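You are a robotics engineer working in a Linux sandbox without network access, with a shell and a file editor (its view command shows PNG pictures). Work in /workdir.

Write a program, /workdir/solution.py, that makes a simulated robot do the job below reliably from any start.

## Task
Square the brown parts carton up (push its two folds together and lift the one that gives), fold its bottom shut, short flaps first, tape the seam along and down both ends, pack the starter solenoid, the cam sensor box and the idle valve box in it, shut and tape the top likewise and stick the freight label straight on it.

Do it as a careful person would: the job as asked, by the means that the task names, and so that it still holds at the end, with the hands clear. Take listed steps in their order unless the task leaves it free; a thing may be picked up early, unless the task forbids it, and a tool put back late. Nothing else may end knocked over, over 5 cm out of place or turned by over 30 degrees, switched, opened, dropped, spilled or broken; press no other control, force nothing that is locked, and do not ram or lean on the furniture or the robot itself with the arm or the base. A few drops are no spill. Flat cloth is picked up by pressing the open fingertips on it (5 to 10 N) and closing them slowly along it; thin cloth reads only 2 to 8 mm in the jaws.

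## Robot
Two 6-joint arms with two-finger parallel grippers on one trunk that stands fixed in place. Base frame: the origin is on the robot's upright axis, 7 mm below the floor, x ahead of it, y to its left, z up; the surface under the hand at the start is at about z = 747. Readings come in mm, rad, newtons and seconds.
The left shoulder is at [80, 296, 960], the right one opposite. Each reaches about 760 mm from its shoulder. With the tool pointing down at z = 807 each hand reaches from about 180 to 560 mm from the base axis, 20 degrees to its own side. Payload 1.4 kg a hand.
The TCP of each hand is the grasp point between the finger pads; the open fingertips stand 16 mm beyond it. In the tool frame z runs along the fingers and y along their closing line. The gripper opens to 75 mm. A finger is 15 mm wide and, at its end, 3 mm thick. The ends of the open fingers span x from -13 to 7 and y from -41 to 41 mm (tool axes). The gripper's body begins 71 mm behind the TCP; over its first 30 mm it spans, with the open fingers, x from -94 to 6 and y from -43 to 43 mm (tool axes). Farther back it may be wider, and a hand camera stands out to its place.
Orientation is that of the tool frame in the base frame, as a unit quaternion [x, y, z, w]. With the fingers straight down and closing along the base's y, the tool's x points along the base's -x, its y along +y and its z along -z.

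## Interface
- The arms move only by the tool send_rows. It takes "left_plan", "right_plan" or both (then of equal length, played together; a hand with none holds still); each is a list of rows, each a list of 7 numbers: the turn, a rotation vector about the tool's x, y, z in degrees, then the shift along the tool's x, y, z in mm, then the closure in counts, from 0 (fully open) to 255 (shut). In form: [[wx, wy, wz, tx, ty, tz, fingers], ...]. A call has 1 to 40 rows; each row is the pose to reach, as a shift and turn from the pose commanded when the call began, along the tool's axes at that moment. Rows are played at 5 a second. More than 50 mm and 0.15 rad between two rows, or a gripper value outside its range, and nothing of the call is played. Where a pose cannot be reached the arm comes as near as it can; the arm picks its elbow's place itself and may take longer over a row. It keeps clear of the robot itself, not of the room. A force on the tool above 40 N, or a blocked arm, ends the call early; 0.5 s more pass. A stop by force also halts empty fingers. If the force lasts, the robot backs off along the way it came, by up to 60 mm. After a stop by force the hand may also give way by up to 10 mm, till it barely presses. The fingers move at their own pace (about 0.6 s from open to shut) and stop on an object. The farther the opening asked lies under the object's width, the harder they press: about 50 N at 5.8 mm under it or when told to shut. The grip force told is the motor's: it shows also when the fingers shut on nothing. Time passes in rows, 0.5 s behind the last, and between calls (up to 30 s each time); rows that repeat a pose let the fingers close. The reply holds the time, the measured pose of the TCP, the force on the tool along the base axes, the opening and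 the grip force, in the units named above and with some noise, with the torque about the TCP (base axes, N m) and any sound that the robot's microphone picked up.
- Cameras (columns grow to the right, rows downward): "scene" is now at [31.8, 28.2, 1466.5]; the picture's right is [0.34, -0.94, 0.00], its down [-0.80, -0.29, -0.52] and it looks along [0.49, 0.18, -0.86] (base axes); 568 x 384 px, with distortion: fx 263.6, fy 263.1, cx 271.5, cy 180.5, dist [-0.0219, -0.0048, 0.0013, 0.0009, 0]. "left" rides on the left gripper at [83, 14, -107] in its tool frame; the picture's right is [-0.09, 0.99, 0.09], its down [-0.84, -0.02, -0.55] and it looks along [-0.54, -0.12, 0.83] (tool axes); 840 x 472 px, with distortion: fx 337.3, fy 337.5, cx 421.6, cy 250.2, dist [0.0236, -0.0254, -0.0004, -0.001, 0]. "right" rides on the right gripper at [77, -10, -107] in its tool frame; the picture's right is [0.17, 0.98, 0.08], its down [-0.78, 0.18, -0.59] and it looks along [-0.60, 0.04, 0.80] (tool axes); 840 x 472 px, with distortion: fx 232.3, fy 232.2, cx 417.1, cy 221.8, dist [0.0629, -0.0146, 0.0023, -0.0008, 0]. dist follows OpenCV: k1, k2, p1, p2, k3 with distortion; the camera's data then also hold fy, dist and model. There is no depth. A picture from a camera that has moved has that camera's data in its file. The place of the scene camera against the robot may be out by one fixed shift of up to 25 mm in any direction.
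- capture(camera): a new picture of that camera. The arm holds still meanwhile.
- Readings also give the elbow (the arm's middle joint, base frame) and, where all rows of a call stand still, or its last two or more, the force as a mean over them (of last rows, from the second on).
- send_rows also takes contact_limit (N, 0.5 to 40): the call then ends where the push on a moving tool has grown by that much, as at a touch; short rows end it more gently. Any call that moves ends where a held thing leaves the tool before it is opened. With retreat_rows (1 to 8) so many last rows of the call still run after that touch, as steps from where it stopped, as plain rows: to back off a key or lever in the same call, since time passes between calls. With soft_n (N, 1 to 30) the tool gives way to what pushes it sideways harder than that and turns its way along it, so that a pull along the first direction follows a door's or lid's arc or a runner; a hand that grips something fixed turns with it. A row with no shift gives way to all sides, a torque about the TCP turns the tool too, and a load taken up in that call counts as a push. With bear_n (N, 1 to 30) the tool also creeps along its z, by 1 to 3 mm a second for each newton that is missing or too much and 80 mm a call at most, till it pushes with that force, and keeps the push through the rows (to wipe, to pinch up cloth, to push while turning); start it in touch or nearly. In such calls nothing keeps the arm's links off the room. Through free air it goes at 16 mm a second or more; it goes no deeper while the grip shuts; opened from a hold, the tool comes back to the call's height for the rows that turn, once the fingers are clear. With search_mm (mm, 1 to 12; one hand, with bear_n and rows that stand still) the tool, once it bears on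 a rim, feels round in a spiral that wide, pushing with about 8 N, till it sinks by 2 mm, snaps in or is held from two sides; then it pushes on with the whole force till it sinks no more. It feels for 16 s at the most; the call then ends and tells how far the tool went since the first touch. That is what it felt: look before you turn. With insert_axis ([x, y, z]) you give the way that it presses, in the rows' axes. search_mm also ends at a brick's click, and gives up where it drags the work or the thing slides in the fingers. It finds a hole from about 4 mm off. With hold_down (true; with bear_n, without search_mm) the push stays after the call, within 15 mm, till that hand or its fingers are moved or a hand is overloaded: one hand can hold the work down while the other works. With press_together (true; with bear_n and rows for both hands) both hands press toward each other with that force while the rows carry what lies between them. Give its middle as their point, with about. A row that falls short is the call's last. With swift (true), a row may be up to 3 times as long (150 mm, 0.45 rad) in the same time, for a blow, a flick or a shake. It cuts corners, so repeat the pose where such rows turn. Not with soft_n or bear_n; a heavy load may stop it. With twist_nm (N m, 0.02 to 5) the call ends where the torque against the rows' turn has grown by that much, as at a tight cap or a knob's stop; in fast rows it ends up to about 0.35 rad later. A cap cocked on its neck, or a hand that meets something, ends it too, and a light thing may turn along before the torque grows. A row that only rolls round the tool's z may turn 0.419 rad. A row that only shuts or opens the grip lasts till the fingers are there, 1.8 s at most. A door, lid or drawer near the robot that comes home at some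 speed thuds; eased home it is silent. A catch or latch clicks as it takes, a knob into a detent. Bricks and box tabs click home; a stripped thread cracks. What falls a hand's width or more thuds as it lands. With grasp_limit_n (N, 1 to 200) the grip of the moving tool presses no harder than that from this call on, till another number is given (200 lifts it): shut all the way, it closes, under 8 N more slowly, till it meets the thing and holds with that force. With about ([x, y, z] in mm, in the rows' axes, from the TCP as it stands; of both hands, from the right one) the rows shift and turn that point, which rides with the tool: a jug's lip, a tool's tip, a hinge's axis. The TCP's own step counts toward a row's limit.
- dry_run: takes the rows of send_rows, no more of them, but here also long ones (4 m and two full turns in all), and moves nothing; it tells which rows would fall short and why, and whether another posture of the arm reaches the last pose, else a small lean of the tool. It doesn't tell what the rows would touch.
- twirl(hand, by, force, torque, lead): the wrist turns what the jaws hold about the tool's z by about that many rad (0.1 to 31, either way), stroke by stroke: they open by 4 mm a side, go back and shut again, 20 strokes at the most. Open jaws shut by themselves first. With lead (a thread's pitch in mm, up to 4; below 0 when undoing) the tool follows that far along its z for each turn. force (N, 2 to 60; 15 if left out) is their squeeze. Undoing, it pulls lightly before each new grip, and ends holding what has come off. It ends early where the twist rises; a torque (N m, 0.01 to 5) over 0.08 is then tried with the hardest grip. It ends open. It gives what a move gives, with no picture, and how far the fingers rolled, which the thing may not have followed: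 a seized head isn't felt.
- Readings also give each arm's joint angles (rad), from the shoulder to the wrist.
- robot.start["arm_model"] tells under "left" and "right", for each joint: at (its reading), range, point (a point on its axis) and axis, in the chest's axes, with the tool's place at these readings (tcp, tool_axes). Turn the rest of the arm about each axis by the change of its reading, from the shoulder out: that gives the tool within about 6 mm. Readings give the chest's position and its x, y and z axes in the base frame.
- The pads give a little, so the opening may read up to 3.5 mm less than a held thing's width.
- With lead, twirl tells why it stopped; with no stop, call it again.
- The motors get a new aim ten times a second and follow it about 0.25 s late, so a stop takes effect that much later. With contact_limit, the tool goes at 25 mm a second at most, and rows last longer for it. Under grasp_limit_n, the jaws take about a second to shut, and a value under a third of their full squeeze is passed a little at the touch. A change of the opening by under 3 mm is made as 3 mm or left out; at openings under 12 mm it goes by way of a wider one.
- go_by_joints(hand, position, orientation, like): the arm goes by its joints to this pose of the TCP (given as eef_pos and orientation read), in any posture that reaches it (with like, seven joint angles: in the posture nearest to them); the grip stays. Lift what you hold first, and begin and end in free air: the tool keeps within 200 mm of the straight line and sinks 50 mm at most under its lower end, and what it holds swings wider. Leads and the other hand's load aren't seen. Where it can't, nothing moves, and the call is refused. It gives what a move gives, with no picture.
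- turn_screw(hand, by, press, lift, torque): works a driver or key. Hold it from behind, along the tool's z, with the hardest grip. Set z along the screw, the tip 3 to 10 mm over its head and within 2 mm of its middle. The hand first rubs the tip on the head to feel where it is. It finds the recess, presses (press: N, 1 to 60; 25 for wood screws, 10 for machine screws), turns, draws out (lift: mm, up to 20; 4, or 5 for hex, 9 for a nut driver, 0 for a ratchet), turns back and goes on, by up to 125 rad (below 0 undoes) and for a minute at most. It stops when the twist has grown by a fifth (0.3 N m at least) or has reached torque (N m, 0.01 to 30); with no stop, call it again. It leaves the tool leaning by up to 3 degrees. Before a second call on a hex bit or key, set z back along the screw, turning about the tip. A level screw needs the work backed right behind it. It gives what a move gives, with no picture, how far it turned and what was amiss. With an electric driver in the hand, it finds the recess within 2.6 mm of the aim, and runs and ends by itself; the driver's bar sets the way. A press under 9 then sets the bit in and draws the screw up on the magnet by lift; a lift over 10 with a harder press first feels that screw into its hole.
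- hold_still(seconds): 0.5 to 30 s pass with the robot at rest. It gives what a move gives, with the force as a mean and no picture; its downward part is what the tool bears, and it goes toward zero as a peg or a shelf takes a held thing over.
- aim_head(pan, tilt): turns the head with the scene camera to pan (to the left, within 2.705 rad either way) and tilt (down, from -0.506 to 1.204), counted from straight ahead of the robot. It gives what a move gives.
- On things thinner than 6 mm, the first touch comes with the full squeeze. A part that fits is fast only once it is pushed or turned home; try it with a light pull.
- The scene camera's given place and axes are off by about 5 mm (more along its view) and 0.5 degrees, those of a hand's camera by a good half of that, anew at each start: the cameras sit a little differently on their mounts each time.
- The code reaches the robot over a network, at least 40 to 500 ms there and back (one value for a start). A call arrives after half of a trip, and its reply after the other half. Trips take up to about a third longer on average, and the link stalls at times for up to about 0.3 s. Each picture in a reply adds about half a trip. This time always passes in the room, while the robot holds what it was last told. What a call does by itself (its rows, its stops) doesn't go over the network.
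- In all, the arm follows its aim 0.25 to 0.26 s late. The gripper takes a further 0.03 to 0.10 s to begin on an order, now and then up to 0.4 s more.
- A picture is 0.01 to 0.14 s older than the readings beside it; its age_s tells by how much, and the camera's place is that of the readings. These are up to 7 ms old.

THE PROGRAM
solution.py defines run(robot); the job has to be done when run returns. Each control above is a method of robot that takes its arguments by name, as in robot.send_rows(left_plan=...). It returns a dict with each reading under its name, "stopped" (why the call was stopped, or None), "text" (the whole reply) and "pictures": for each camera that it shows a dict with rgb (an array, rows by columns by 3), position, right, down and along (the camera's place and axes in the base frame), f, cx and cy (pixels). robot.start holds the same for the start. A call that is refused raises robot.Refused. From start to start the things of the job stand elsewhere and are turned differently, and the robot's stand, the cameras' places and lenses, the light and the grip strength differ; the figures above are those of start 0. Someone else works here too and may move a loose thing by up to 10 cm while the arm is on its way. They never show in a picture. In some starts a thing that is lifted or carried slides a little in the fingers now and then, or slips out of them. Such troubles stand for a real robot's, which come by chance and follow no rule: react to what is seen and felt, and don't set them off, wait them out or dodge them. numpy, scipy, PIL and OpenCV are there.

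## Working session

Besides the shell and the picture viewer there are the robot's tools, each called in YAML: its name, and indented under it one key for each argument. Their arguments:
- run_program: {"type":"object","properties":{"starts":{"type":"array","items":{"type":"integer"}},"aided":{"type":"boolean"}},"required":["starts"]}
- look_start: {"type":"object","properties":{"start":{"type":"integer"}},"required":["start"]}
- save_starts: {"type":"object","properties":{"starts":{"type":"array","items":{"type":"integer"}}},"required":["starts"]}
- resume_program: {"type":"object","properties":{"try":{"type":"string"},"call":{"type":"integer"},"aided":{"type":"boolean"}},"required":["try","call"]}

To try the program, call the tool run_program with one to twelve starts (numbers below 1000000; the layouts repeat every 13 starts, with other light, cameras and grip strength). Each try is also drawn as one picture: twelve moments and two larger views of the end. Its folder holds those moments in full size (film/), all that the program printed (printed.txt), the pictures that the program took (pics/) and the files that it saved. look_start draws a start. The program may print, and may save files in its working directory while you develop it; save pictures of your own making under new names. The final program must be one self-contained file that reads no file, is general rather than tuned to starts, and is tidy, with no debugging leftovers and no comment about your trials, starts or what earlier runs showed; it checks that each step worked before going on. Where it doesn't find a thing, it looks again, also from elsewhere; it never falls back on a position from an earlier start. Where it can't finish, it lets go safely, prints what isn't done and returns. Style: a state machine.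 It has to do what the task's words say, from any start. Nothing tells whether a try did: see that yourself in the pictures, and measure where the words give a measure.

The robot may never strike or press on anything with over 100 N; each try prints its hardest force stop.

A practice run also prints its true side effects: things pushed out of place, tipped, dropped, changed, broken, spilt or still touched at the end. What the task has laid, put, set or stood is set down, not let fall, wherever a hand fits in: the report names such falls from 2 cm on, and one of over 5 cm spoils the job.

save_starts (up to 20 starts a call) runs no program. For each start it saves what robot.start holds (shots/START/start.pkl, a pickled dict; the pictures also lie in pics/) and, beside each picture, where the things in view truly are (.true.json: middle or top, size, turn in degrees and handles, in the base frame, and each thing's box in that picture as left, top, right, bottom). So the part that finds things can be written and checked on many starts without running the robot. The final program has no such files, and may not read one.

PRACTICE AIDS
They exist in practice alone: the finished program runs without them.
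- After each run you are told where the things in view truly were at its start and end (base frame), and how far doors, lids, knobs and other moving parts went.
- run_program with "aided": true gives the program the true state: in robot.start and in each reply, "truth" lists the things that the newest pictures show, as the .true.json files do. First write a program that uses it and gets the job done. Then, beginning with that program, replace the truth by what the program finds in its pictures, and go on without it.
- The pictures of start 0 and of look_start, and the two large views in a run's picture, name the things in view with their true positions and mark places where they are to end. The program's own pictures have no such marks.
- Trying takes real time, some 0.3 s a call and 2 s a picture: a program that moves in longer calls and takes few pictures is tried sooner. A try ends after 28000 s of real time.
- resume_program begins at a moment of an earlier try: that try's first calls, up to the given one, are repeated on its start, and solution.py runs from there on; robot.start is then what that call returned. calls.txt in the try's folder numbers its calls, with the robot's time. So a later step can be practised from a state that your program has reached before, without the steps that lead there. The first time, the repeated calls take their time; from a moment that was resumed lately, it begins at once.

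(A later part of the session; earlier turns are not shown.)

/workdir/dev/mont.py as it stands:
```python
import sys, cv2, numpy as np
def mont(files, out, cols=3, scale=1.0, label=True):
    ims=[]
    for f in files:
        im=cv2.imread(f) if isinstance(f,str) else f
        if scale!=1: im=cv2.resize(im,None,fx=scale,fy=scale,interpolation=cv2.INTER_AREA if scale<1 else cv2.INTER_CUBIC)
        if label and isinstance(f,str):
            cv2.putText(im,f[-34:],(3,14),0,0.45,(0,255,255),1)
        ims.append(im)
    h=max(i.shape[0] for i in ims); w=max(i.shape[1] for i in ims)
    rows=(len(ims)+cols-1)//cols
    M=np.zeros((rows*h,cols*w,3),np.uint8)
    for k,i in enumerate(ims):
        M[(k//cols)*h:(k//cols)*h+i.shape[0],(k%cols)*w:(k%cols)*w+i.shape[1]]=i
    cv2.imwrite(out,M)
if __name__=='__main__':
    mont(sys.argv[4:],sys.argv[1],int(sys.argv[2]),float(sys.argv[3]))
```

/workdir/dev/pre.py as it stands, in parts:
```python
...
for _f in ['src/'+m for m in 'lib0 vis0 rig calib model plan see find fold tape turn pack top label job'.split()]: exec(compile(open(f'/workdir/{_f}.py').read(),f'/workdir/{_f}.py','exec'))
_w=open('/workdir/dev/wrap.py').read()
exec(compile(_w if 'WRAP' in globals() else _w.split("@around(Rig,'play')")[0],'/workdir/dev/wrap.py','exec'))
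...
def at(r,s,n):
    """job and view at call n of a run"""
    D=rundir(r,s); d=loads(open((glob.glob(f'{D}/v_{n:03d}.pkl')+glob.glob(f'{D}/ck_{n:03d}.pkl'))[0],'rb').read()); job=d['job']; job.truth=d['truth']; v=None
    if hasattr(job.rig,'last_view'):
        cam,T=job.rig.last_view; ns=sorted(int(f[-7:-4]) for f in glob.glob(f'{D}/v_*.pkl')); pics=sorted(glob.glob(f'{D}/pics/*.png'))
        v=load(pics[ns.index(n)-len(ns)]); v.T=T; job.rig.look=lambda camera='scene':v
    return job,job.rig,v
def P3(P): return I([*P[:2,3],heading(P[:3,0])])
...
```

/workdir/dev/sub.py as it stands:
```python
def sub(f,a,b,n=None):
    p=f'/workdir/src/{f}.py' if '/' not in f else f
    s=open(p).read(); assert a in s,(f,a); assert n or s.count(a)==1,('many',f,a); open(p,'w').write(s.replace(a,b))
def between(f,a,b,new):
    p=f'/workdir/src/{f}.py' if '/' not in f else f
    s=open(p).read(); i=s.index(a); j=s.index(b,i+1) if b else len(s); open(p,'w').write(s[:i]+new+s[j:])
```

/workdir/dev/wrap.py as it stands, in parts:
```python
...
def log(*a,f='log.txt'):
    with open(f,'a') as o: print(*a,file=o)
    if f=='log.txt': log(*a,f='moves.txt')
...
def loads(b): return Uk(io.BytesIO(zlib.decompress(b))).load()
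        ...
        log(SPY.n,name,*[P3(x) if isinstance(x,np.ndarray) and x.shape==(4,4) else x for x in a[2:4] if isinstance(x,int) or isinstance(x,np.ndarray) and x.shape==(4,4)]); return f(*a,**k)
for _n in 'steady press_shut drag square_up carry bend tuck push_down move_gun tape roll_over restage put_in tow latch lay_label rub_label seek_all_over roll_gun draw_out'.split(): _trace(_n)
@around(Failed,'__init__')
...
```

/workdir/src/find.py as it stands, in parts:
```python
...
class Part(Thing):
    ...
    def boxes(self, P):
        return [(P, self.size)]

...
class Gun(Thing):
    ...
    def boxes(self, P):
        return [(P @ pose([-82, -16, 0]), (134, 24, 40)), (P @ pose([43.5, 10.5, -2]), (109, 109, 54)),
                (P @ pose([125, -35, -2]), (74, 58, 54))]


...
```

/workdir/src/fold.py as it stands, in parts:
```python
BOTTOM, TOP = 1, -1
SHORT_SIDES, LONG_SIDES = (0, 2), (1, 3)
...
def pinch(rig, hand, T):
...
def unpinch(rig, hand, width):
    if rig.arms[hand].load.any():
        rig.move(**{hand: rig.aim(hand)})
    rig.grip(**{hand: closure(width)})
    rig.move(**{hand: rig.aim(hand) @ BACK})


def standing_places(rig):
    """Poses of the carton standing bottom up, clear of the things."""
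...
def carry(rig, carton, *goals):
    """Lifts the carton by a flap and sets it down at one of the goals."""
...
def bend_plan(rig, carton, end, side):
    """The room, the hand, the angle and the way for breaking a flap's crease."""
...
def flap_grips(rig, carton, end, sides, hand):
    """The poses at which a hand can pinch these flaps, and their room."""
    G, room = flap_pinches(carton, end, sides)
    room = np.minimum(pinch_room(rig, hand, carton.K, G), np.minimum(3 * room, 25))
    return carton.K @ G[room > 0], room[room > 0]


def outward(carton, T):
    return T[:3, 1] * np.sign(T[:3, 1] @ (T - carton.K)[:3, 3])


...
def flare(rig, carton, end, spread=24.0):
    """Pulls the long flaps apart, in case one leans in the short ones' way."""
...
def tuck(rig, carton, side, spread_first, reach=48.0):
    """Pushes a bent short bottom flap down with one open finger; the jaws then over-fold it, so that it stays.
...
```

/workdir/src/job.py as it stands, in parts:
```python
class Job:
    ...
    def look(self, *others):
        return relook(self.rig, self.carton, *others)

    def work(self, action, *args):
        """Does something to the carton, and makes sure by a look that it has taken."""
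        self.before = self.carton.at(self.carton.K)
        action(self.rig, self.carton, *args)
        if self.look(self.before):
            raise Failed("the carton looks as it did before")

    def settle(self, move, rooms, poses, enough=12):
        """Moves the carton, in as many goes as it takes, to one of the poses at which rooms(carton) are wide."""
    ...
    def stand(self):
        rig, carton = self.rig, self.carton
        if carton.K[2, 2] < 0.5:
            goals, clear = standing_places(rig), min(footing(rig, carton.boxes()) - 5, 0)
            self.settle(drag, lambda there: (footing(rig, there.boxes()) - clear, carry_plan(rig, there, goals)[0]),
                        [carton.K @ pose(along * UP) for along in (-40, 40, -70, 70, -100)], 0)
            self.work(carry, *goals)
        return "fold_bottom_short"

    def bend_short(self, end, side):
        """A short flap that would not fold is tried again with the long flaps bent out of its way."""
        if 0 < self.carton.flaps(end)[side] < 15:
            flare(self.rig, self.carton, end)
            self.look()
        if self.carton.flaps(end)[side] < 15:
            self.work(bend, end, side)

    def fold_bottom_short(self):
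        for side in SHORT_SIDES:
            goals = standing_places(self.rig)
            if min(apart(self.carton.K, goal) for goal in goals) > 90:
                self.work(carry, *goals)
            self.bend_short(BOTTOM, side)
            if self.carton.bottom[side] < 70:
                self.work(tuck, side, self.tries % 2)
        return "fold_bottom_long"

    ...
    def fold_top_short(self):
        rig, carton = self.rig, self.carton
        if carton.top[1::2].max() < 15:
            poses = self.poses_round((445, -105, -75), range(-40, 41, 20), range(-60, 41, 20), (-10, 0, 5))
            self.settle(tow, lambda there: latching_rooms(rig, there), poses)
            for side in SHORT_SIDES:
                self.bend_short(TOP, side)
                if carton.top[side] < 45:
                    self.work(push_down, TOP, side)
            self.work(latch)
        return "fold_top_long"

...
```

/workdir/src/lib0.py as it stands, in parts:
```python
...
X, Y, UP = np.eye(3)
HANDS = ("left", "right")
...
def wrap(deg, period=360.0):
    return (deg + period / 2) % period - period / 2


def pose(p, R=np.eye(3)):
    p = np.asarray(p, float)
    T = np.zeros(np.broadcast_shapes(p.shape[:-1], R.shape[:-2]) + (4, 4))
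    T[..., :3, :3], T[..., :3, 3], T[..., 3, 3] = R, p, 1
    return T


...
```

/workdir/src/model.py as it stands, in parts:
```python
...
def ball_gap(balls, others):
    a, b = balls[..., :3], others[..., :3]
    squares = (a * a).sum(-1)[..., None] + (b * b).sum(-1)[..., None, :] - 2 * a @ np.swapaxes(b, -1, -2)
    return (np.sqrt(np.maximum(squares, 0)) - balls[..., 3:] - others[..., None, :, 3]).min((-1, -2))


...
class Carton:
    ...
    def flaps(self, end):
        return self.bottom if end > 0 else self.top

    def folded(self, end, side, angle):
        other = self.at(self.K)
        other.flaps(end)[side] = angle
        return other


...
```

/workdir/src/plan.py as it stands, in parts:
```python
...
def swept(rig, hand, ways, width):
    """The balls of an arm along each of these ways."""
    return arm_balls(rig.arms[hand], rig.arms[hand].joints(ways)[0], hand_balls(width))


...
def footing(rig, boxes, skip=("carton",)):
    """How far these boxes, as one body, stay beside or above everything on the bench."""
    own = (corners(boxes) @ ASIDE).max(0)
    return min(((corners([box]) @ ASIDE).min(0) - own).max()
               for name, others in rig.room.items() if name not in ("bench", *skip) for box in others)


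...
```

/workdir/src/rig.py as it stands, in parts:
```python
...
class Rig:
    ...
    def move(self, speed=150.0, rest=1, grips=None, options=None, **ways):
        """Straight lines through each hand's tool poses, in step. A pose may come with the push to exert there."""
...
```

resume_program:
  try: "108_start114"
  call: 88
  aided: true

```text
start 114: the program ran to its end; ended at 280 s after 37 calls; force stops 0; side effects: none; picture: runs/114_start114/film.png
truly, at the start (base frame, mm): brown parts carton middle [407.0, 10.0, 745.0], turned -108.0 degrees; starter solenoid middle [401.0, 238.0, 767.0], turned -20.0 degrees; brown parts carton inside top [364.0, 24.0, 827.0], turned -108.0 degrees; cam sensor box middle [281.0, 241.0, 763.0], turned 118.0 degrees; idle valve box middle [336.0, 362.0, 768.0], turned -166.0 degrees; freight label middle [487.0, 390.0, 819.0], turned -82.0 degrees; brown parts carton back bottom flap middle [271.0, -114.0, 755.0], turned to 0.0 degrees (shut 90.0, open 0.0); brown parts carton front bottom flap middle [320.0, 38.0, 745.0], turned to 0.0 degrees (shut 90.0, open 0.0); brown parts carton left bottom flap middle [334.0, 70.0, 752.0], turned to 0.0 degrees (shut 90.0, open 0.0); brown parts carton back wall middle [358.0, -142.0, 755.0], turned to 178.0 degrees (shut 90.0, open 0.0); brown parts carton left wall middle [417.0, 43.0, 752.0], turned to 2.0 degrees (shut 90.0, open 0.0); brown parts carton back top flap middle [444.0, -170.0, 755.0], turned to 0.0 degrees (shut 90.0, open 0.0); brown parts carton front top flap middle [494.0, -18.0, 745.0], turned to 0.0 degrees (shut 90.0, open 0.0); brown parts carton left top flap middle [501.0, 16.0, 752.0], turned to 0.0 degrees (shut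 90.0, open 0.0); label feeder middle [512.0, 394.0, 781.0], turned -82.0 degrees
truly, at the end (base frame, mm): brown parts carton middle [583.0, -122.0, 875.0], turned 104.0 degrees; starter solenoid middle [401.0, 238.0, 767.0], turned -20.0 degrees; cam sensor box middle [281.0, 241.0, 763.0], turned 118.0 degrees; idle valve box middle [336.0, 362.0, 768.0], turned -166.0 degrees; freight label middle [487.0, 390.0, 819.0], turned -82.0 degrees; brown parts carton right bottom flap middle [476.0, -30.0, 962.0], turned to 1.5 degrees (shut 90.0, open 0.0); brown parts carton back bottom flap middle [436.0, -161.0, 965.0], turned to 16.5 degrees (shut 90.0, open 0.0); brown parts carton right wall middle [476.0, -29.0, 875.0], turned to 90.7 degrees (shut 90.0, open 0.0); brown parts carton front bottom flap middle [584.0, -122.0, 966.0], turned to -1.3 degrees (shut 90.0, open 0.0); brown parts carton back wall middle [425.0, -164.0, 875.0], turned to 89.3 degrees (shut 90.0, open 0.0); brown parts carton left bottom flap middle [533.0, -257.0, 962.0], turned to -1.3 degrees (shut 90.0, open 0.0); brown parts carton right top flap middle [476.0, -29.0, 788.0], turned to -0.0 degrees (shut 90.0, open 0.0); brown parts carton back top flap middle [427.0, -163.0, 784.0], turned to 2.6 degrees (shut 90.0, open 0.0); brown parts carton left wall middle [533.0, -256.0, 875.0], turned to 90.7 degrees (shut 90.0, open 0.0); label feeder middle [512.0, 394.0, 781.0], turned -82.0 degrees; brown parts carton front top flap middle [584.0, -122.0, 784.0], turned to -0.2 degrees (shut 90.0, open 0.0)
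truly, parts that move: brown parts carton back bottom flap turns from 90 (shut) to 0 (open) degrees: 0 at the start, 0 to 19.7 on the way, 16.5 at the end; brown parts carton front bottom flap turns from 90 (shut) to 0 (open) degrees: 0 at the start, -2.4 to 0.7 on the way, -1.3 at the end; brown parts carton left bottom flap turns from 90 (shut) to 0 (open) degrees: 0 at the start, -6.6 to 0.4 on the way, -1.3 at the end; brown parts carton back wall turns from 90 (shut) to 0 (open) degrees: 178 at the start, 63.6 to 178 on the way, 89.3 at the end; brown parts carton left wall turns from 90 (shut) to 0 (open) degrees: 2 at the start, 2 to 116.4 on the way, 90.7 at the end; brown parts carton back top flap turns from 90 (shut) to 0 (open) degrees: 0 at the start, 0 to 14.5 on the way, 2.6 at the end; brown parts carton front top flap turns from 90 (shut) to 0 (open) degrees: 0 at the start, -3.6 to 1.4 on the way, -0.2 at the end; brown parts carton left top flap turns from 90 (shut) to 0 (open) degrees: 0 at the start, 0 to 0 on the way, 0 at the end
Trouble in folding the short bottom flaps: something keeps a flap from folding.
Trouble in folding the short bottom flaps: something keeps a flap from folding.
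Trouble in folding the short bottom flaps: something keeps a flap from folding.
```

```bash
cd /workdir && cat runs/114_start114/log.txt | cut -c1-170; grep flare runs/114_start114/moves.txt
```

```text
89  seen 0 [471 -98 113] d [-1 1 -1] 77 [0 0 0 0] [88] | W=78  |[569 -79 875] y112 t90
== 89 fold_bottom_short 0 199 s cpu 1
89 bend 1 0
!! 97 something keeps a flap from folding @ bend<bend_short<fold_bottom_short<step
== 97 fold_bottom_short 1 220 s cpu 1
102  seen 0 [483 -110 116] d [12 -13 4] 88 [9 0 0 0] [72 71] | W=88  |[573 -71 875] y115 t90
103  seen 0 [483 -110 116] d [0 0 0] 88 [9 0 0 0] [89] | W=88  |[573 -71 875] y115 t90
103 bend 1 0
!! 111 something keeps a flap from folding @ bend<bend_short<fold_bottom_short<step
== 111 fold_bottom_short 2 250 s cpu 2
116  seen 0 [490 -128 108] d [7 -18 -8] 95 [9 0 0 0] [83 82] |  |[579 -91 875] y107 t90
117  seen 0 [490 -128 108] d [0 0 0] 95 [9 0 0 0] [81] |  |[579 -91 875] y107 t90
117 bend 1 0
!! 125 something keeps a flap from folding @ bend<bend_short<fold_bottom_short<step
END 125 fold_bottom_short 280 s cpu 3
```

```bash
cd /workdir && cat > /tmp/t.py <<'E'
exec(open('/workdir/dev/pre.py').read())
job=loads(open('runs/114_start114/ck_103.pkl','rb').read())['job']; rig=job.rig; c0=job.carton; end=BOTTOM
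for K in [c0.K]+standing_places(rig):
    carton=c0.at(K); out=[]
    for sides in (LONG_SIDES, LONG_SIDES[::-1]):
        (A, a), (B, b) = (flap_grips(rig, carton, end, [side], hand) for side, hand in zip(sides, HANDS))
        r=None
        if len(a) and len(b):
            right = swept(rig, "right", B, 40)
            gap = np.array([ball_gap(left, right) for left in swept(rig, "left", A, 40)])
            r=round(gap.max()), round(np.minimum(np.minimum(a[:,None],b),gap-20).max())
        out.append((len(a),len(b),r))
    print(P3(K),out)
E
python3 /tmp/t.py
```

```text
[483 -110 116] [(9, 0, None), (4, 0, None)]
[440 -110 90] [(13, 0, None), (0, 34, None)]
[440 -110 105] [(13, 0, None), (5, 17, (107, 14))]
[440 -110 120] [(12, 0, None), (8, 6, (93, 6))]
[440 -110 135] [(9, 0, None), (12, 29, (95, 22))]
```

```bash
cd /workdir && cat > /tmp/e.py <<'E'
exec(open('/workdir/dev/sub.py').read())
between('fold','def flare(','def tuck(','''def flare(rig, carton, end, spread=24.0):
    """Pulls the long flaps apart, in case one leans in the short ones' way. False if the hands have no room."""
    for sides in (LONG_SIDES, LONG_SIDES[::-1]):
        (A, a), (B, b) = (flap_grips(rig, carton, end, [side], hand) for side, hand in zip(sides, HANDS))
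        gap = ball_gap(swept(rig, "left", A, 40)[:, None], swept(rig, "right", B, 40)[None])
        room = np.minimum(np.minimum(a[:, None], b), gap - 30)
        if room.max(initial=0) > 2:
            break
    else:
        return False
    askew = np.abs((A[:, None] - B)[..., :3, 3] @ carton.K[:3, 0])
    i, j = np.unravel_index(np.argmax(np.where(room > 2, room - 0.1 * askew, -1e9)), room.shape)
    pinches = {"left": A[i], "right": B[j]}
    for hand, T in pinches.items():
        pinch(rig, hand, T)
    rig.move(speed=40, **{hand: [pose(spread * outward(carton, T)) @ T] * 3 + [T] for hand, T in pinches.items()})
    for hand in HANDS:
        unpinch(rig, hand, 40)
    return True


''')
E
python3 /tmp/e.py; cat > /tmp/m.py <<'E'
def main(job):
    job.look(); job.work(carry, standing_places(job.rig)[3])
    log(flare(job.rig, job.carton, BOTTOM)); job.look()
    job.work(carry, *standing_places(job.rig)[:2])
    job.work(bend,BOTTOM,0)
E
./mk runs/108_start114/ck_088.pkl /tmp/m.py
```

```text
(no output)
```

resume_program:
  try: "108_start114"
  call: 88
  aided: true

```text
start 114: the program ran to its end; ended at 237 s after 19 calls; force stops 0; side effects: wj carton back bottom is still touched; wj carton front bottom is still touched; picture: runs/115_start114/film.png
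truly, at the start (base frame, mm): brown parts carton middle [407.0, 10.0, 745.0], turned -108.0 degrees; starter solenoid middle [401.0, 238.0, 767.0], turned -20.0 degrees; brown parts carton inside top [364.0, 24.0, 827.0], turned -108.0 degrees; cam sensor box middle [281.0, 241.0, 763.0], turned 118.0 degrees; idle valve box middle [336.0, 362.0, 768.0], turned -166.0 degrees; freight label middle [487.0, 390.0, 819.0], turned -82.0 degrees; brown parts carton back bottom flap middle [271.0, -114.0, 755.0], turned to 0.0 degrees (shut 90.0, open 0.0); brown parts carton front bottom flap middle [320.0, 38.0, 745.0], turned to 0.0 degrees (shut 90.0, open 0.0); brown parts carton left bottom flap middle [334.0, 70.0, 752.0], turned to 0.0 degrees (shut 90.0, open 0.0); brown parts carton back wall middle [358.0, -142.0, 755.0], turned to 178.0 degrees (shut 90.0, open 0.0); brown parts carton left wall middle [417.0, 43.0, 752.0], turned to 2.0 degrees (shut 90.0, open 0.0); brown parts carton back top flap middle [444.0, -170.0, 755.0], turned to 0.0 degrees (shut 90.0, open 0.0); brown parts carton front top flap middle [494.0, -18.0, 745.0], turned to 0.0 degrees (shut 90.0, open 0.0); brown parts carton left top flap middle [501.0, 16.0, 752.0], turned to 0.0 degrees (shut 90.0, open 0.0); label feeder middle [512.0, 394.0, 781.0], turned -82.0 degrees
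truly, at the end (base frame, mm): brown parts carton middle [529.0, -58.0, 875.0], turned 133.0 degrees; starter solenoid middle [401.0, 238.0, 767.0], turned -20.0 degrees; brown parts carton inside top [469.0, -113.0, 920.0], turned 133.0 degrees; cam sensor box middle [281.0, 241.0, 763.0], turned 118.0 degrees; idle valve box middle [336.0, 362.0, 768.0], turned -166.0 degrees; freight label middle [487.0, 390.0, 819.0], turned -82.0 degrees; brown parts carton front bottom flap middle [529.0, -58.0, 966.0], turned to 0.6 degrees (shut 90.0, open 0.0); brown parts carton back bottom flap middle [413.0, -145.0, 962.0], turned to 26.7 degrees (shut 90.0, open 0.0); brown parts carton left bottom flap middle [544.0, -193.0, 962.0], turned to 0.4 degrees (shut 90.0, open 0.0); brown parts carton right bottom flap middle [384.0, -21.0, 962.0], turned to -1.5 degrees (shut 90.0, open 0.0); brown parts carton back wall middle [400.0, -158.0, 875.0], turned to 95.6 degrees (shut 90.0, open 0.0); brown parts carton left wall middle [544.0, -193.0, 875.0], turned to 84.4 degrees (shut 90.0, open 0.0); brown parts carton right wall middle [384.0, -22.0, 875.0], turned to 84.4 degrees (shut 90.0, open 0.0); brown parts carton front top flap middle [528.0, -58.0, 784.0], turned to 0.9 degrees (shut 90.0, open 0.0); brown parts carton back top flap middle [400.0, -158.0, 784.0], turned to 0.3 degrees (shut 90.0, open 0.0); brown parts carton left top flap middle [543.0, -192.0, 788.0], turned to 1.4 degrees (shut 90.0, open 0.0)
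truly, parts that move: brown parts carton back bottom flap turns from 90 (shut) to 0 (open) degrees: 0 at the start, 0 to 26.7 on the way, 26.7 at the end; brown parts carton front bottom flap turns from 90 (shut) to 0 (open) degrees: 0 at the start, 0 to 0.7 on the way, 0.6 at the end; brown parts carton left bottom flap turns from 90 (shut) to 0 (open) degrees: 0 at the start, 0 to 0.4 on the way, 0.4 at the end; brown parts carton back wall turns from 90 (shut) to 0 (open) degrees: 178 at the start, 95.6 to 178 on the way, 95.6 at the end; brown parts carton left wall turns from 90 (shut) to 0 (open) degrees: 2 at the start, 2 to 84.4 on the way, 84.4 at the end; brown parts carton back top flap turns from 90 (shut) to 0 (open) degrees: 0 at the start, 0 to 0.3 on the way, 0.3 at the end; brown parts carton front top flap turns from 90 (shut) to 0 (open) degrees: 0 at the start, 0 to 1 on the way, 0.9 at the end; brown parts carton left top flap turns from 90 (shut) to 0 (open) degrees: 0 at the start, 0 to 1.4 on the way, 1.4 at the end
```

```bash
cd /workdir && cat runs/115_start114/log.txt | cut -c1-170; grep flare runs/115_start114/moves.txt
```

```text
89  seen 0 [471 -98 113] d [-1 0 -1] 77 [0 0 0 0] [87] | W=78  |[569 -79 875] y112 t90
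89 carry [440 -110 135]
100  seen 0 [442 -109 133] d [2 1 -2] 78 [0 0 0 0] [33 31] |  |[527 -60 875] y132 t90
!! 107 something is in the right hand's way @ pinch<flare<main<run
CRASH pinch:raise Failed(f"something is in the {hand} hand's way") < flare:pinch(rig, hand, T) < main:log(flare(job.rig, job.carton, BOTTOM)); job.look() Failed("somethin
END 107 fold_bottom_short 237 s cpu 5
  103 pinch<flare l[511 -64 995] d[-1 2 1] r[0 0 0] F[-2 2 0] o40.0
  104 pinch<flare l[511 -64 995] d[-1 1 1] r[0 0 0] F[-1 1 -1] o2.5
  107 pinch<flare r[436 -202 1014] d[9 9 21] r[2 -5 0] F[-1 2 7] o39.8
!! 107 something is in the right hand's way @ pinch<flare<main<run
CRASH pinch:raise Failed(f"something is in the {hand} hand's way") < flare:pinch(rig, hand, T) < main:log(flare(job.rig, job.carton, BOTTOM)); job.look() Failed("something is in the right hand's way")
```

```bash
cd /workdir && cat > /tmp/e.py <<'E'
exec(open('/workdir/dev/sub.py').read())
sub('fold',"(flap_grips(rig, carton, end, [side], hand) for side, hand in zip(sides, HANDS))","(flap_grips(rig, carton.folded(end, s, 9), end, [s], hand) for s, hand in zip(sides, HANDS))")
sub('fold',"end, spread=24.0)","end, spread=30.0)")
E
python3 /tmp/e.py; ./mk runs/108_start114/ck_088.pkl /tmp/m.py
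```

```text
(no output)
```

resume_program:
  try: "108_start114"
  call: 88
  aided: true

```text
start 114: the program ran to its end; ended at 268 s after 32 calls; force stops 0; side effects: none; picture: runs/116_start114/film.png
truly, at the start (base frame, mm): brown parts carton middle [407.0, 10.0, 745.0], turned -108.0 degrees; starter solenoid middle [401.0, 238.0, 767.0], turned -20.0 degrees; brown parts carton inside top [364.0, 24.0, 827.0], turned -108.0 degrees; cam sensor box middle [281.0, 241.0, 763.0], turned 118.0 degrees; idle valve box middle [336.0, 362.0, 768.0], turned -166.0 degrees; freight label middle [487.0, 390.0, 819.0], turned -82.0 degrees; brown parts carton back bottom flap middle [271.0, -114.0, 755.0], turned to 0.0 degrees (shut 90.0, open 0.0); brown parts carton front bottom flap middle [320.0, 38.0, 745.0], turned to 0.0 degrees (shut 90.0, open 0.0); brown parts carton left bottom flap middle [334.0, 70.0, 752.0], turned to 0.0 degrees (shut 90.0, open 0.0); brown parts carton back wall middle [358.0, -142.0, 755.0], turned to 178.0 degrees (shut 90.0, open 0.0); brown parts carton left wall middle [417.0, 43.0, 752.0], turned to 2.0 degrees (shut 90.0, open 0.0); brown parts carton back top flap middle [444.0, -170.0, 755.0], turned to 0.0 degrees (shut 90.0, open 0.0); brown parts carton front top flap middle [494.0, -18.0, 745.0], turned to 0.0 degrees (shut 90.0, open 0.0); brown parts carton left top flap middle [501.0, 16.0, 752.0], turned to 0.0 degrees (shut 90.0, open 0.0); label feeder middle [512.0, 394.0, 781.0], turned -82.0 degrees
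truly, at the end (base frame, mm): brown parts carton middle [510.0, -139.0, 875.0], turned 82.0 degrees; starter solenoid middle [401.0, 238.0, 767.0], turned -20.0 degrees; cam sensor box middle [281.0, 241.0, 763.0], turned 118.0 degrees; idle valve box middle [336.0, 362.0, 768.0], turned -166.0 degrees; freight label middle [487.0, 390.0, 819.0], turned -82.0 degrees; brown parts carton right bottom flap middle [445.0, -12.0, 962.0], turned to 1.5 degrees (shut 90.0, open 0.0); brown parts carton back bottom flap middle [359.0, -115.0, 965.0], turned to 16.5 degrees (shut 90.0, open 0.0); brown parts carton right wall middle [445.0, -10.0, 875.0], turned to 89.4 degrees (shut 90.0, open 0.0); brown parts carton front bottom flap middle [511.0, -139.0, 966.0], turned to -1.4 degrees (shut 90.0, open 0.0); brown parts carton back wall middle [348.0, -114.0, 875.0], turned to 90.6 degrees (shut 90.0, open 0.0); brown parts carton left bottom flap middle [412.0, -243.0, 962.0], turned to -1.3 degrees (shut 90.0, open 0.0); brown parts carton right top flap middle [445.0, -10.0, 788.0], turned to -0.1 degrees (shut 90.0, open 0.0); brown parts carton back top flap middle [348.0, -114.0, 784.0], turned to -0.3 degrees (shut 90.0, open 0.0); brown parts carton left wall middle [412.0, -242.0, 875.0], turned to 89.4 degrees (shut 90.0, open 0.0); brown parts carton front top flap middle [510.0, -139.0, 784.0], turned to -0.5 degrees (shut 90.0, open 0.0); label feeder middle [512.0, 394.0, 781.0], turned -82.0 degrees
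truly, parts that move: brown parts carton back bottom flap turns from 90 (shut) to 0 (open) degrees: 0 at the start, 0 to 21.2 on the way, 16.5 at the end; brown parts carton front bottom flap turns from 90 (shut) to 0 (open) degrees: 0 at the start, -3.7 to 0.7 on the way, -1.4 at the end; brown parts carton left bottom flap turns from 90 (shut) to 0 (open) degrees: 0 at the start, -8.3 to 0.5 on the way, -1.3 at the end; brown parts carton back wall turns from 90 (shut) to 0 (open) degrees: 178 at the start, 60.7 to 178 on the way, 90.6 at the end; brown parts carton left wall turns from 90 (shut) to 0 (open) degrees: 2 at the start, 2 to 119.3 on the way, 89.4 at the end; brown parts carton back top flap turns from 90 (shut) to 0 (open) degrees: 0 at the start, -0.5 to 12.4 on the way, -0.3 at the end; brown parts carton front top flap turns from 90 (shut) to 0 (open) degrees: 0 at the start, -3.6 to 1.3 on the way, -0.5 at the end; brown parts carton left top flap turns from 90 (shut) to 0 (open) degrees: 0 at the start, 0 to 1.4 on the way, 1.4 at the end
```

```bash
cd /workdir && cat runs/116_start114/log.txt | cut -c1-170; grep flare runs/116_start114/moves.txt
```

```text
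89  seen 0 [471 -98 113] d [-1 0 -1] 77 [0 0 0 0] [87] | W=78  |[569 -79 875] y112 t90
89 carry [440 -110 135]
100  seen 0 [441 -108 133] d [1 2 -2] 79 [0 0 0 0] [33 36] |  |[526 -58 875] y133 t90
False
101  seen 0 [441 -108 133] d [0 0 0] 79 [0 0 0 0] [24] |  |[526 -58 875] y133 t90
101 carry [440 -110 90] [440 -110 105]
112  seen 0 [440 -111 90] d [0 -1 0] 78 [0 0 0 0] [37 45] | W=79  |[536 -119 875] y90 t90
112 bend 1 0
!! 120 something keeps a flap from folding @ bend<main<run<<module>
CRASH bend:raise Failed("something keeps a flap from folding") < work:action(self.rig, self.carton, *args) < main:job.work(bend,BOTTOM,0) Failed('something keeps a flap f
END 120 fold_bottom_short 268 s cpu 9
```

```bash
cd /workdir && cat > /tmp/e.py <<'E'
exec(open('/workdir/dev/sub.py').read())
sub('fold',"(flap_grips(rig, carton.folded(end, s, 9), end, [s], hand) for s, hand in zip(sides, HANDS))","(flap_grips(rig, carton, end, [side], hand) for side, hand in zip(sides, HANDS))")
sub('fold',"end, spread=30.0)","end, spread=20.0)")
sub('fold',"""    for hand, T in pinches.items():
        pinch(rig, hand, T)""","""    for hand, T in pinches.items():
        pinch(rig, hand, pose(-10 * outward(carton, T)) @ T)""")
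E
python3 /tmp/e.py; ./mk runs/108_start114/ck_088.pkl /tmp/m.py
```

```text
(no output)
```

resume_program:
  try: "108_start114"
  call: 88
  aided: true

```text
start 114: the program ran to its end; ended at 222 s after 12 calls; force stops 0; side effects: none; picture: runs/117_start114/film.png
truly, at the start (base frame, mm): brown parts carton middle [407.0, 10.0, 745.0], turned -108.0 degrees; starter solenoid middle [401.0, 238.0, 767.0], turned -20.0 degrees; brown parts carton inside top [364.0, 24.0, 827.0], turned -108.0 degrees; cam sensor box middle [281.0, 241.0, 763.0], turned 118.0 degrees; idle valve box middle [336.0, 362.0, 768.0], turned -166.0 degrees; freight label middle [487.0, 390.0, 819.0], turned -82.0 degrees; brown parts carton back bottom flap middle [271.0, -114.0, 755.0], turned to 0.0 degrees (shut 90.0, open 0.0); brown parts carton front bottom flap middle [320.0, 38.0, 745.0], turned to 0.0 degrees (shut 90.0, open 0.0); brown parts carton left bottom flap middle [334.0, 70.0, 752.0], turned to 0.0 degrees (shut 90.0, open 0.0); brown parts carton back wall middle [358.0, -142.0, 755.0], turned to 178.0 degrees (shut 90.0, open 0.0); brown parts carton left wall middle [417.0, 43.0, 752.0], turned to 2.0 degrees (shut 90.0, open 0.0); brown parts carton back top flap middle [444.0, -170.0, 755.0], turned to 0.0 degrees (shut 90.0, open 0.0); brown parts carton front top flap middle [494.0, -18.0, 745.0], turned to 0.0 degrees (shut 90.0, open 0.0); brown parts carton left top flap middle [501.0, 16.0, 752.0], turned to 0.0 degrees (shut 90.0, open 0.0); label feeder middle [512.0, 394.0, 781.0], turned -82.0 degrees
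truly, at the end (base frame, mm): brown parts carton middle [527.0, -57.0, 875.0], turned 134.0 degrees; starter solenoid middle [401.0, 238.0, 767.0], turned -20.0 degrees; brown parts carton inside top [468.0, -114.0, 920.0], turned 134.0 degrees; cam sensor box middle [281.0, 241.0, 763.0], turned 118.0 degrees; idle valve box middle [336.0, 362.0, 768.0], turned -166.0 degrees; freight label middle [487.0, 390.0, 819.0], turned -82.0 degrees; label feeder middle [512.0, 394.0, 781.0], turned -82.0 degrees; red tape gun middle [451.0, -561.0, 772.0], turned 31.0 degrees; brown parts carton right bottom flap middle [377.0, -16.0, 962.0], turned to -0.6 degrees (shut 90.0, open 0.0)
truly, parts that move: brown parts carton back bottom flap turns from 90 (shut) to 0 (open) degrees: 0 at the start, 0 to 14 on the way, 14 at the end; brown parts carton front bottom flap turns from 90 (shut) to 0 (open) degrees: 0 at the start, 0 to 0.7 on the way, 0.7 at the end; brown parts carton left bottom flap turns from 90 (shut) to 0 (open) degrees: 0 at the start, 0 to 0.4 on the way, 0.4 at the end; brown parts carton back wall turns from 90 (shut) to 0 (open) degrees: 178 at the start, 102.1 to 178 on the way, 102.1 at the end; brown parts carton left wall turns from 90 (shut) to 0 (open) degrees: 2 at the start, 2 to 77.9 on the way, 77.9 at the end; brown parts carton back top flap turns from 90 (shut) to 0 (open) degrees: 0 at the start, 0 to 0.2 on the way, 0.2 at the end; brown parts carton front top flap turns from 90 (shut) to 0 (open) degrees: 0 at the start, 0 to 1 on the way, 1 at the end; brown parts carton left top flap turns from 90 (shut) to 0 (open) degrees: 0 at the start, 0 to 0 on the way, 0 at the end
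```

```bash
cd /workdir && D=$(ls -d runs/*_start114 | tail -1); cat $D/log.txt | cut -c1-170; grep flare $D/moves.txt
```

```text
89  seen 0 [471 -98 113] d [-1 1 -1] 77 [0 0 0 0] [88] | W=78  |[569 -79 875] y112 t90
89 carry [440 -110 135]
100  seen 1 [443 -106 134] d [3 4 -1] 77 [0 0 0 0] [65 74] |  |[527 -57 875] y134 t90
!! 100 the carton looks as it did before @ main<run<<module><_run_code
CRASH work:raise Failed("the carton looks as it did before") < main:job.look(); job.work(carry, standing_places(job.rig)[3]) Failed('the carton looks as it did before')
END 100 fold_bottom_short 222 s cpu 2
```

```bash
cd /workdir && cat > /tmp/m.py <<'E'
def main(job):
    job.look(); carry(job.rig, job.carton, standing_places(job.rig)[3]); job.look()
    log(flare(job.rig, job.carton, BOTTOM)); job.look()
    carry(job.rig, job.carton, *standing_places(job.rig)[:2]); job.look()
    job.work(bend,BOTTOM,0)
E
./mk runs/108_start114/ck_088.pkl /tmp/m.py
```

```text
(no output)
```

resume_program:
  try: "108_start114"
  call: 88
  aided: true

```text
start 114: the program ran to its end; ended at 296 s after 47 calls; force stops 0; side effects: none; picture: runs/118_start114/film.png
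truly, at the start (base frame, mm): brown parts carton middle [407.0, 10.0, 745.0], turned -108.0 degrees; starter solenoid middle [401.0, 238.0, 767.0], turned -20.0 degrees; brown parts carton inside top [364.0, 24.0, 827.0], turned -108.0 degrees; cam sensor box middle [281.0, 241.0, 763.0], turned 118.0 degrees; idle valve box middle [336.0, 362.0, 768.0], turned -166.0 degrees; freight label middle [487.0, 390.0, 819.0], turned -82.0 degrees; brown parts carton back bottom flap middle [271.0, -114.0, 755.0], turned to 0.0 degrees (shut 90.0, open 0.0); brown parts carton front bottom flap middle [320.0, 38.0, 745.0], turned to 0.0 degrees (shut 90.0, open 0.0); brown parts carton left bottom flap middle [334.0, 70.0, 752.0], turned to 0.0 degrees (shut 90.0, open 0.0); brown parts carton back wall middle [358.0, -142.0, 755.0], turned to 178.0 degrees (shut 90.0, open 0.0); brown parts carton left wall middle [417.0, 43.0, 752.0], turned to 2.0 degrees (shut 90.0, open 0.0); brown parts carton back top flap middle [444.0, -170.0, 755.0], turned to 0.0 degrees (shut 90.0, open 0.0); brown parts carton front top flap middle [494.0, -18.0, 745.0], turned to 0.0 degrees (shut 90.0, open 0.0); brown parts carton left top flap middle [501.0, 16.0, 752.0], turned to 0.0 degrees (shut 90.0, open 0.0); label feeder middle [512.0, 394.0, 781.0], turned -82.0 degrees
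truly, at the end (base frame, mm): brown parts carton middle [519.0, -130.0, 875.0], turned 86.0 degrees; starter solenoid middle [401.0, 238.0, 767.0], turned -20.0 degrees; brown parts carton inside top [437.0, -125.0, 920.0], turned 86.0 degrees; cam sensor box middle [281.0, 241.0, 763.0], turned 118.0 degrees; idle valve box middle [336.0, 362.0, 768.0], turned -166.0 degrees; freight label middle [487.0, 390.0, 819.0], turned -82.0 degrees; brown parts carton right bottom flap middle [445.0, -7.0, 962.0], turned to 1.5 degrees (shut 90.0, open 0.0); brown parts carton back bottom flap middle [362.0, -115.0, 966.0], turned to 7.9 degrees (shut 90.0, open 0.0); brown parts carton right wall middle [445.0, -6.0, 875.0], turned to 88.3 degrees (shut 90.0, open 0.0); brown parts carton front bottom flap middle [519.0, -130.0, 966.0], turned to -0.5 degrees (shut 90.0, open 0.0); brown parts carton back wall middle [356.0, -115.0, 875.0], turned to 91.7 degrees (shut 90.0, open 0.0); brown parts carton left bottom flap middle [430.0, -240.0, 962.0], turned to -1.3 degrees (shut 90.0, open 0.0); brown parts carton right top flap middle [445.0, -6.0, 788.0], turned to -0.1 degrees (shut 90.0, open 0.0); brown parts carton back top flap middle [356.0, -115.0, 784.0], turned to 0.1 degrees (shut 90.0, open 0.0); brown parts carton left wall middle [430.0, -239.0, 875.0], turned to 88.3 degrees (shut 90.0, open 0.0); brown parts carton front top flap middle [519.0, -130.0, 784.0], turned to -0.4 degrees (shut 90.0, open 0.0)
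truly, parts that move: brown parts carton back bottom flap turns from 90 (shut) to 0 (open) degrees: 0 at the start, 0 to 14 on the way, 7.9 at the end; brown parts carton front bottom flap turns from 90 (shut) to 0 (open) degrees: 0 at the start, -0.5 to 1.3 on the way, -0.5 at the end; brown parts carton left bottom flap turns from 90 (shut) to 0 (open) degrees: 0 at the start, -1.5 to 0.4 on the way, -1.3 at the end; brown parts carton back wall turns from 90 (shut) to 0 (open) degrees: 178 at the start, 65.1 to 178 on the way, 91.7 at the end; brown parts carton left wall turns from 90 (shut) to 0 (open) degrees: 2 at the start, 2 to 114.9 on the way, 88.3 at the end; brown parts carton back top flap turns from 90 (shut) to 0 (open) degrees: 0 at the start, -1.2 to 9.8 on the way, 0.1 at the end; brown parts carton front top flap turns from 90 (shut) to 0 (open) degrees: 0 at the start, -0.4 to 1.2 on the way, -0.4 at the end; brown parts carton left top flap turns from 90 (shut) to 0 (open) degrees: 0 at the start, 0 to 1.4 on the way, 1.4 at the end
```

```bash
cd /workdir && D=$(ls -d runs/*_start114 | tail -1); cat $D/log.txt | cut -c1-170; grep flare $D/moves.txt
```

```text
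89  seen 0 [471 -98 113] d [-1 0 -1] 77 [0 0 0 0] [87] | W=78  |[569 -79 875] y112 t90
89 carry [440 -110 135]
100  seen 0 [442 -107 134] d [2 3 -1] 78 [0 0 0 0] [70] |  |[527 -57 875] y133 t90
True
116  seen 0 [442 -110 134] d [0 -4 0] 80 [0 0 0 0] [28] |  |[525 -59 875] y133 t90
116 carry [440 -110 90] [440 -110 105]
127  seen 0 [435 -108 91] d [-5 2 1] 79 [0 0 0 0] [92] | W=81  |[533 -113 875] y90 t90
127 bend 1 0
!! 135 something keeps a flap from folding @ bend<main<run<<module>
CRASH bend:raise Failed("something keeps a flap from folding") < work:action(self.rig, self.carton, *args) < main:job.work(bend,BOTTOM,0) Failed('something keeps a flap f
END 135 fold_bottom_short 296 s cpu 6
  103 pinch<flare l[504 -69 996] d[0 2 2] r[0 0 0] F[-1 1 0] o40.0
  104 pinch<flare l[505 -69 996] d[1 1 3] r[0 0 0] F[0 1 0] o2.5
  107 pinch<flare r[436 -202 994] d[0 0 0] r[0 0 0] F[1 0 1] o39.5
  108 pinch<flare r[431 -207 994] d[-5 -5 1] r[-2 1 1] F[0 0 1] o2.5
  109 flare<main l[511 -64 997] d[0 0 3] r[-1 0 0] F[0 -1 1] o2.5 r[430 -209 995] d[1 0 1] r[0 -1 0] F[0 0 0] o2.5
  110 unpinch<flare l[512 -62 996] d[0 1 2] r[0 0 0] F[0 0 1] o39.5
  111 unpinch<flare l[483 -36 1013] d[-1 -1 -3] r[0 0 0] F[1 0 0] o39.5
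  112 unpinch<flare r[428 -209 995] d[-1 -1 1] r[0 0 0] F[0 0 0] o39.5
  113 unpinch<flare r[412 -193 1031] d[-2 0 -1] r[0 0 0] F[0 0 0] o39.5
```

```bash
cd /workdir && cat > /tmp/e.py <<'E'
exec(open('/workdir/dev/sub.py').read())
between('fold','def flare(','def tuck(','''def flare_plan(rig, carton, end):
    """The room, and each hand's pinch, for holding both long flaps."""
    best = (-50, None)
    for sides in (LONG_SIDES, LONG_SIDES[::-1]):
        (A, a), (B, b) = (flap_grips(rig, carton, end, [side], hand) for side, hand in zip(sides, HANDS))
        gap = ball_gap(swept(rig, "left", A, 40)[:, None], swept(rig, "right", B, 40)[None])
        room = np.minimum(np.minimum(a[:, None], b), gap - 30)
        if room.max(initial=-50) > best[0]:
            i, j = np.unravel_index(room.argmax(), room.shape)
            best = (room.max(), {"left": A[i], "right": B[j]})
    return best


def flare(rig, carton, end):
    """Pulls the long flaps apart, in case one leans in the short ones' way."""
    pinches = flare_plan(rig, carton, end)[1]
    for hand, T in pinches.items():
        pinch(rig, hand, pose(-10 * outward(carton, T)) @ T)
    with suppress(Slipped):
        rig.move(speed=50, rest=3, **{hand: pose(36 * outward(carton, T) - 6 * UP) @ T for hand, T in pinches.items()})
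    with suppress(Slipped):
        rig.move(speed=50, **pinches)
    for hand in HANDS:
        unpinch(rig, hand, 40)


''')
between('job','    def bend_short(','    def fold_bottom_short','''    def bend_short(self, end, side, move, poses):
        """A short flap that would not fold is tried again with the long flaps bent out of its way."""
        rig, carton = self.rig, self.carton
        if 0 < carton.flaps(end)[side] < 15:
            self.settle(move, lambda there: (footing(rig, there.boxes()), flare_plan(rig, there, end)[0],
                                             bend_plan(rig, there, end, side)[0]), poses, 8)
            flare(rig, carton, end)
            self.look()
        if carton.flaps(end)[side] < 15:
            self.work(bend, end, side)

''')
sub('job',"self.bend_short(BOTTOM, side)","self.bend_short(BOTTOM, side, carry, goals)")
sub('job',"self.bend_short(TOP, side)","self.bend_short(TOP, side, tow, poses)")
sub('job',"""                self.work(carry, *goals)
            self.bend_short""","""                carry(self.rig, self.carton, *goals)
                self.look()
            self.bend_short""")
sub('/workdir/dev/wrap.py',"'steady press_shut","'flare steady press_shut")
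E
python3 /tmp/e.py; sed -n '/    def play/,/    def move/p' src/rig.py;  ./mk runs/108_start114/ck_088.pkl UNTIL=tape_bottom TRIES=6
```

```text
    def play(self, paths, grips=None, **options):
        """Plays lists of joint readings, one a row."""
        for hand, grip in (grips or {}).items():
            self.arms[hand].grip = grip
        paths, self.heard = self.in_short_rows(paths), []
        count = len(next(iter(paths.values())))
        size = math.ceil(count / math.ceil(count / 40))
        for first in range(0, count, size):
            plans = {}
            for hand, path in paths.items():
                arm = self.arms[hand]
                steps = [inv(arm.command) @ fk(hand, q) for q in path[first:first + size]]
                plans[hand + "_plan"] = [
                    [*np.degrees(rotvec(D[:3, :3])).tolist(), *D[:3, 3].tolist(), float(arm.grip)] for D in steps]
            self.reading = self.robot.send_rows(**plans, **options)
            self.heard += [sound for line in self.reading["text"].splitlines() if line.startswith("heard:")
                           for sound in line[6:].replace(",", " ").split()]
            self.check_arrival({hand: path[first:first + size][-1] for hand, path in paths.items()})

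    def check_arrival(self, goals):
        stopped, short = self.reading["stopped"], False
        for hand, arm in self.arms.items():
            missed = False
            if hand in goals:
                arm.command = fk(hand, goals[hand])
                if f"{hand} hand out of reach" in self.reading["text"]:
                    arm.adrift, missed = True, apart(self.tool(hand), arm.aim()) > 15
            if missed:
                arm.shun(arm.aim())
            if stopped or missed:
                arm.command, arm.adrift, short = pose_of(self.reading, hand), True, True
                arm.load, arm.lead = np.zeros(6), arm.lead_for(self.joints(hand))
        if stopped:
            raise (Slipped if "left the tool" in stopped else Failed)(f"a move ended early, {stopped.split(';')[0]}")
        if short:
            raise Failed("a move fell short")

    def move(self, speed=150.0, rest=1, grips=None, options=None, **ways):
```

resume_program:
  try: "108_start114"
  call: 88
  aided: true

```text
start 114: the program ran to its end; ended at 650 s after 198 calls; force stops 0; side effects: none; picture: runs/119_start114/film.png
truly, at the start (base frame, mm): brown parts carton middle [407.0, 10.0, 745.0], turned -108.0 degrees; starter solenoid middle [401.0, 238.0, 767.0], turned -20.0 degrees; brown parts carton inside top [364.0, 24.0, 827.0], turned -108.0 degrees; cam sensor box middle [281.0, 241.0, 763.0], turned 118.0 degrees; idle valve box middle [336.0, 362.0, 768.0], turned -166.0 degrees; freight label middle [487.0, 390.0, 819.0], turned -82.0 degrees; brown parts carton back bottom flap middle [271.0, -114.0, 755.0], turned to 0.0 degrees (shut 90.0, open 0.0); brown parts carton front bottom flap middle [320.0, 38.0, 745.0], turned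 to 0.0 degrees (shut 90.0, open 0.0); brown parts carton left bottom flap middle [334.0, 70.0, 752.0], turned to 0.0 degrees (shut 90.0, open 0.0); brown parts carton back wall middle [358.0, -142.0, 755.0], turned to 178.0 degrees (shut 90.0, open 0.0); brown parts carton left wall middle [417.0, 43.0, 752.0], turned to 2.0 degrees (shut 90.0, open 0.0); brown parts carton back top flap middle [444.0, -170.0, 755.0], turned to 0.0 degrees (shut 90.0, open 0.0); brown parts carton front top flap middle [494.0, -18.0, 745.0], turned to 0.0 degrees (shut 90.0, open 0.0); brown parts carton left top flap middle [501.0, 16.0, 752.0], turned to 0.0 degrees (shut 90.0, open 0.0); label feeder middle [512.0, 394.0, 781.0], turned -82.0 degrees
truly, at the end (base frame, mm): brown parts carton middle [549.0, -38.0, 875.0], turned 148.0 degrees; starter solenoid middle [401.0, 238.0, 767.0], turned -20.0 degrees; brown parts carton inside top [506.0, -107.0, 920.0], turned 148.0 degrees; cam sensor box middle [281.0, 241.0, 763.0], turned 118.0 degrees; idle valve box middle [336.0, 362.0, 768.0], turned -166.0 degrees; freight label middle [487.0, 390.0, 819.0], turned -82.0 degrees; label feeder middle [512.0, 394.0, 781.0], turned -82.0 degrees; red tape gun middle [451.0, -561.0, 772.0], turned 31.0 degrees
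truly, parts that move: brown parts carton back bottom flap turns from 90 (shut) to 0 (open) degrees: 0 at the start, -6.5 to 89 on the way, 46.5 at the end; brown parts carton front bottom flap turns from 90 (shut) to 0 (open) degrees: 0 at the start, -5 to 88.6 on the way, 47.1 at the end; brown parts carton left bottom flap turns from 90 (shut) to 0 (open) degrees: 0 at the start, -3.6 to 157 on the way, 88.7 at the end; brown parts carton back wall turns from 90 (shut) to 0 (open) degrees: 178 at the start, 69.3 to 178 on the way, 92.4 at the end; brown parts carton left wall turns from 90 (shut) to 0 (open) degrees: 2 at the start, 2 to 110.7 on the way, 87.6 at the end; brown parts carton back top flap turns from 90 (shut) to 0 (open) degrees: 0 at the start, -4.1 to 10.9 on the way, 0.9 at the end; brown parts carton front top flap turns from 90 (shut) to 0 (open) degrees: 0 at the start, -2.3 to 6.7 on the way, 0.9 at the end; brown parts carton left top flap turns from 90 (shut) to 0 (open) degrees: 0 at the start, -1.5 to 0 on the way, -0.8 at the end
Trouble in folding the short bottom flaps: something keeps a flap from folding.
Trouble in folding the short bottom flaps: a short flap has not gone in.
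Trouble in folding the short bottom flaps: a short flap has not gone in.
Trouble in folding the short bottom flaps: something keeps a flap from folding.
```

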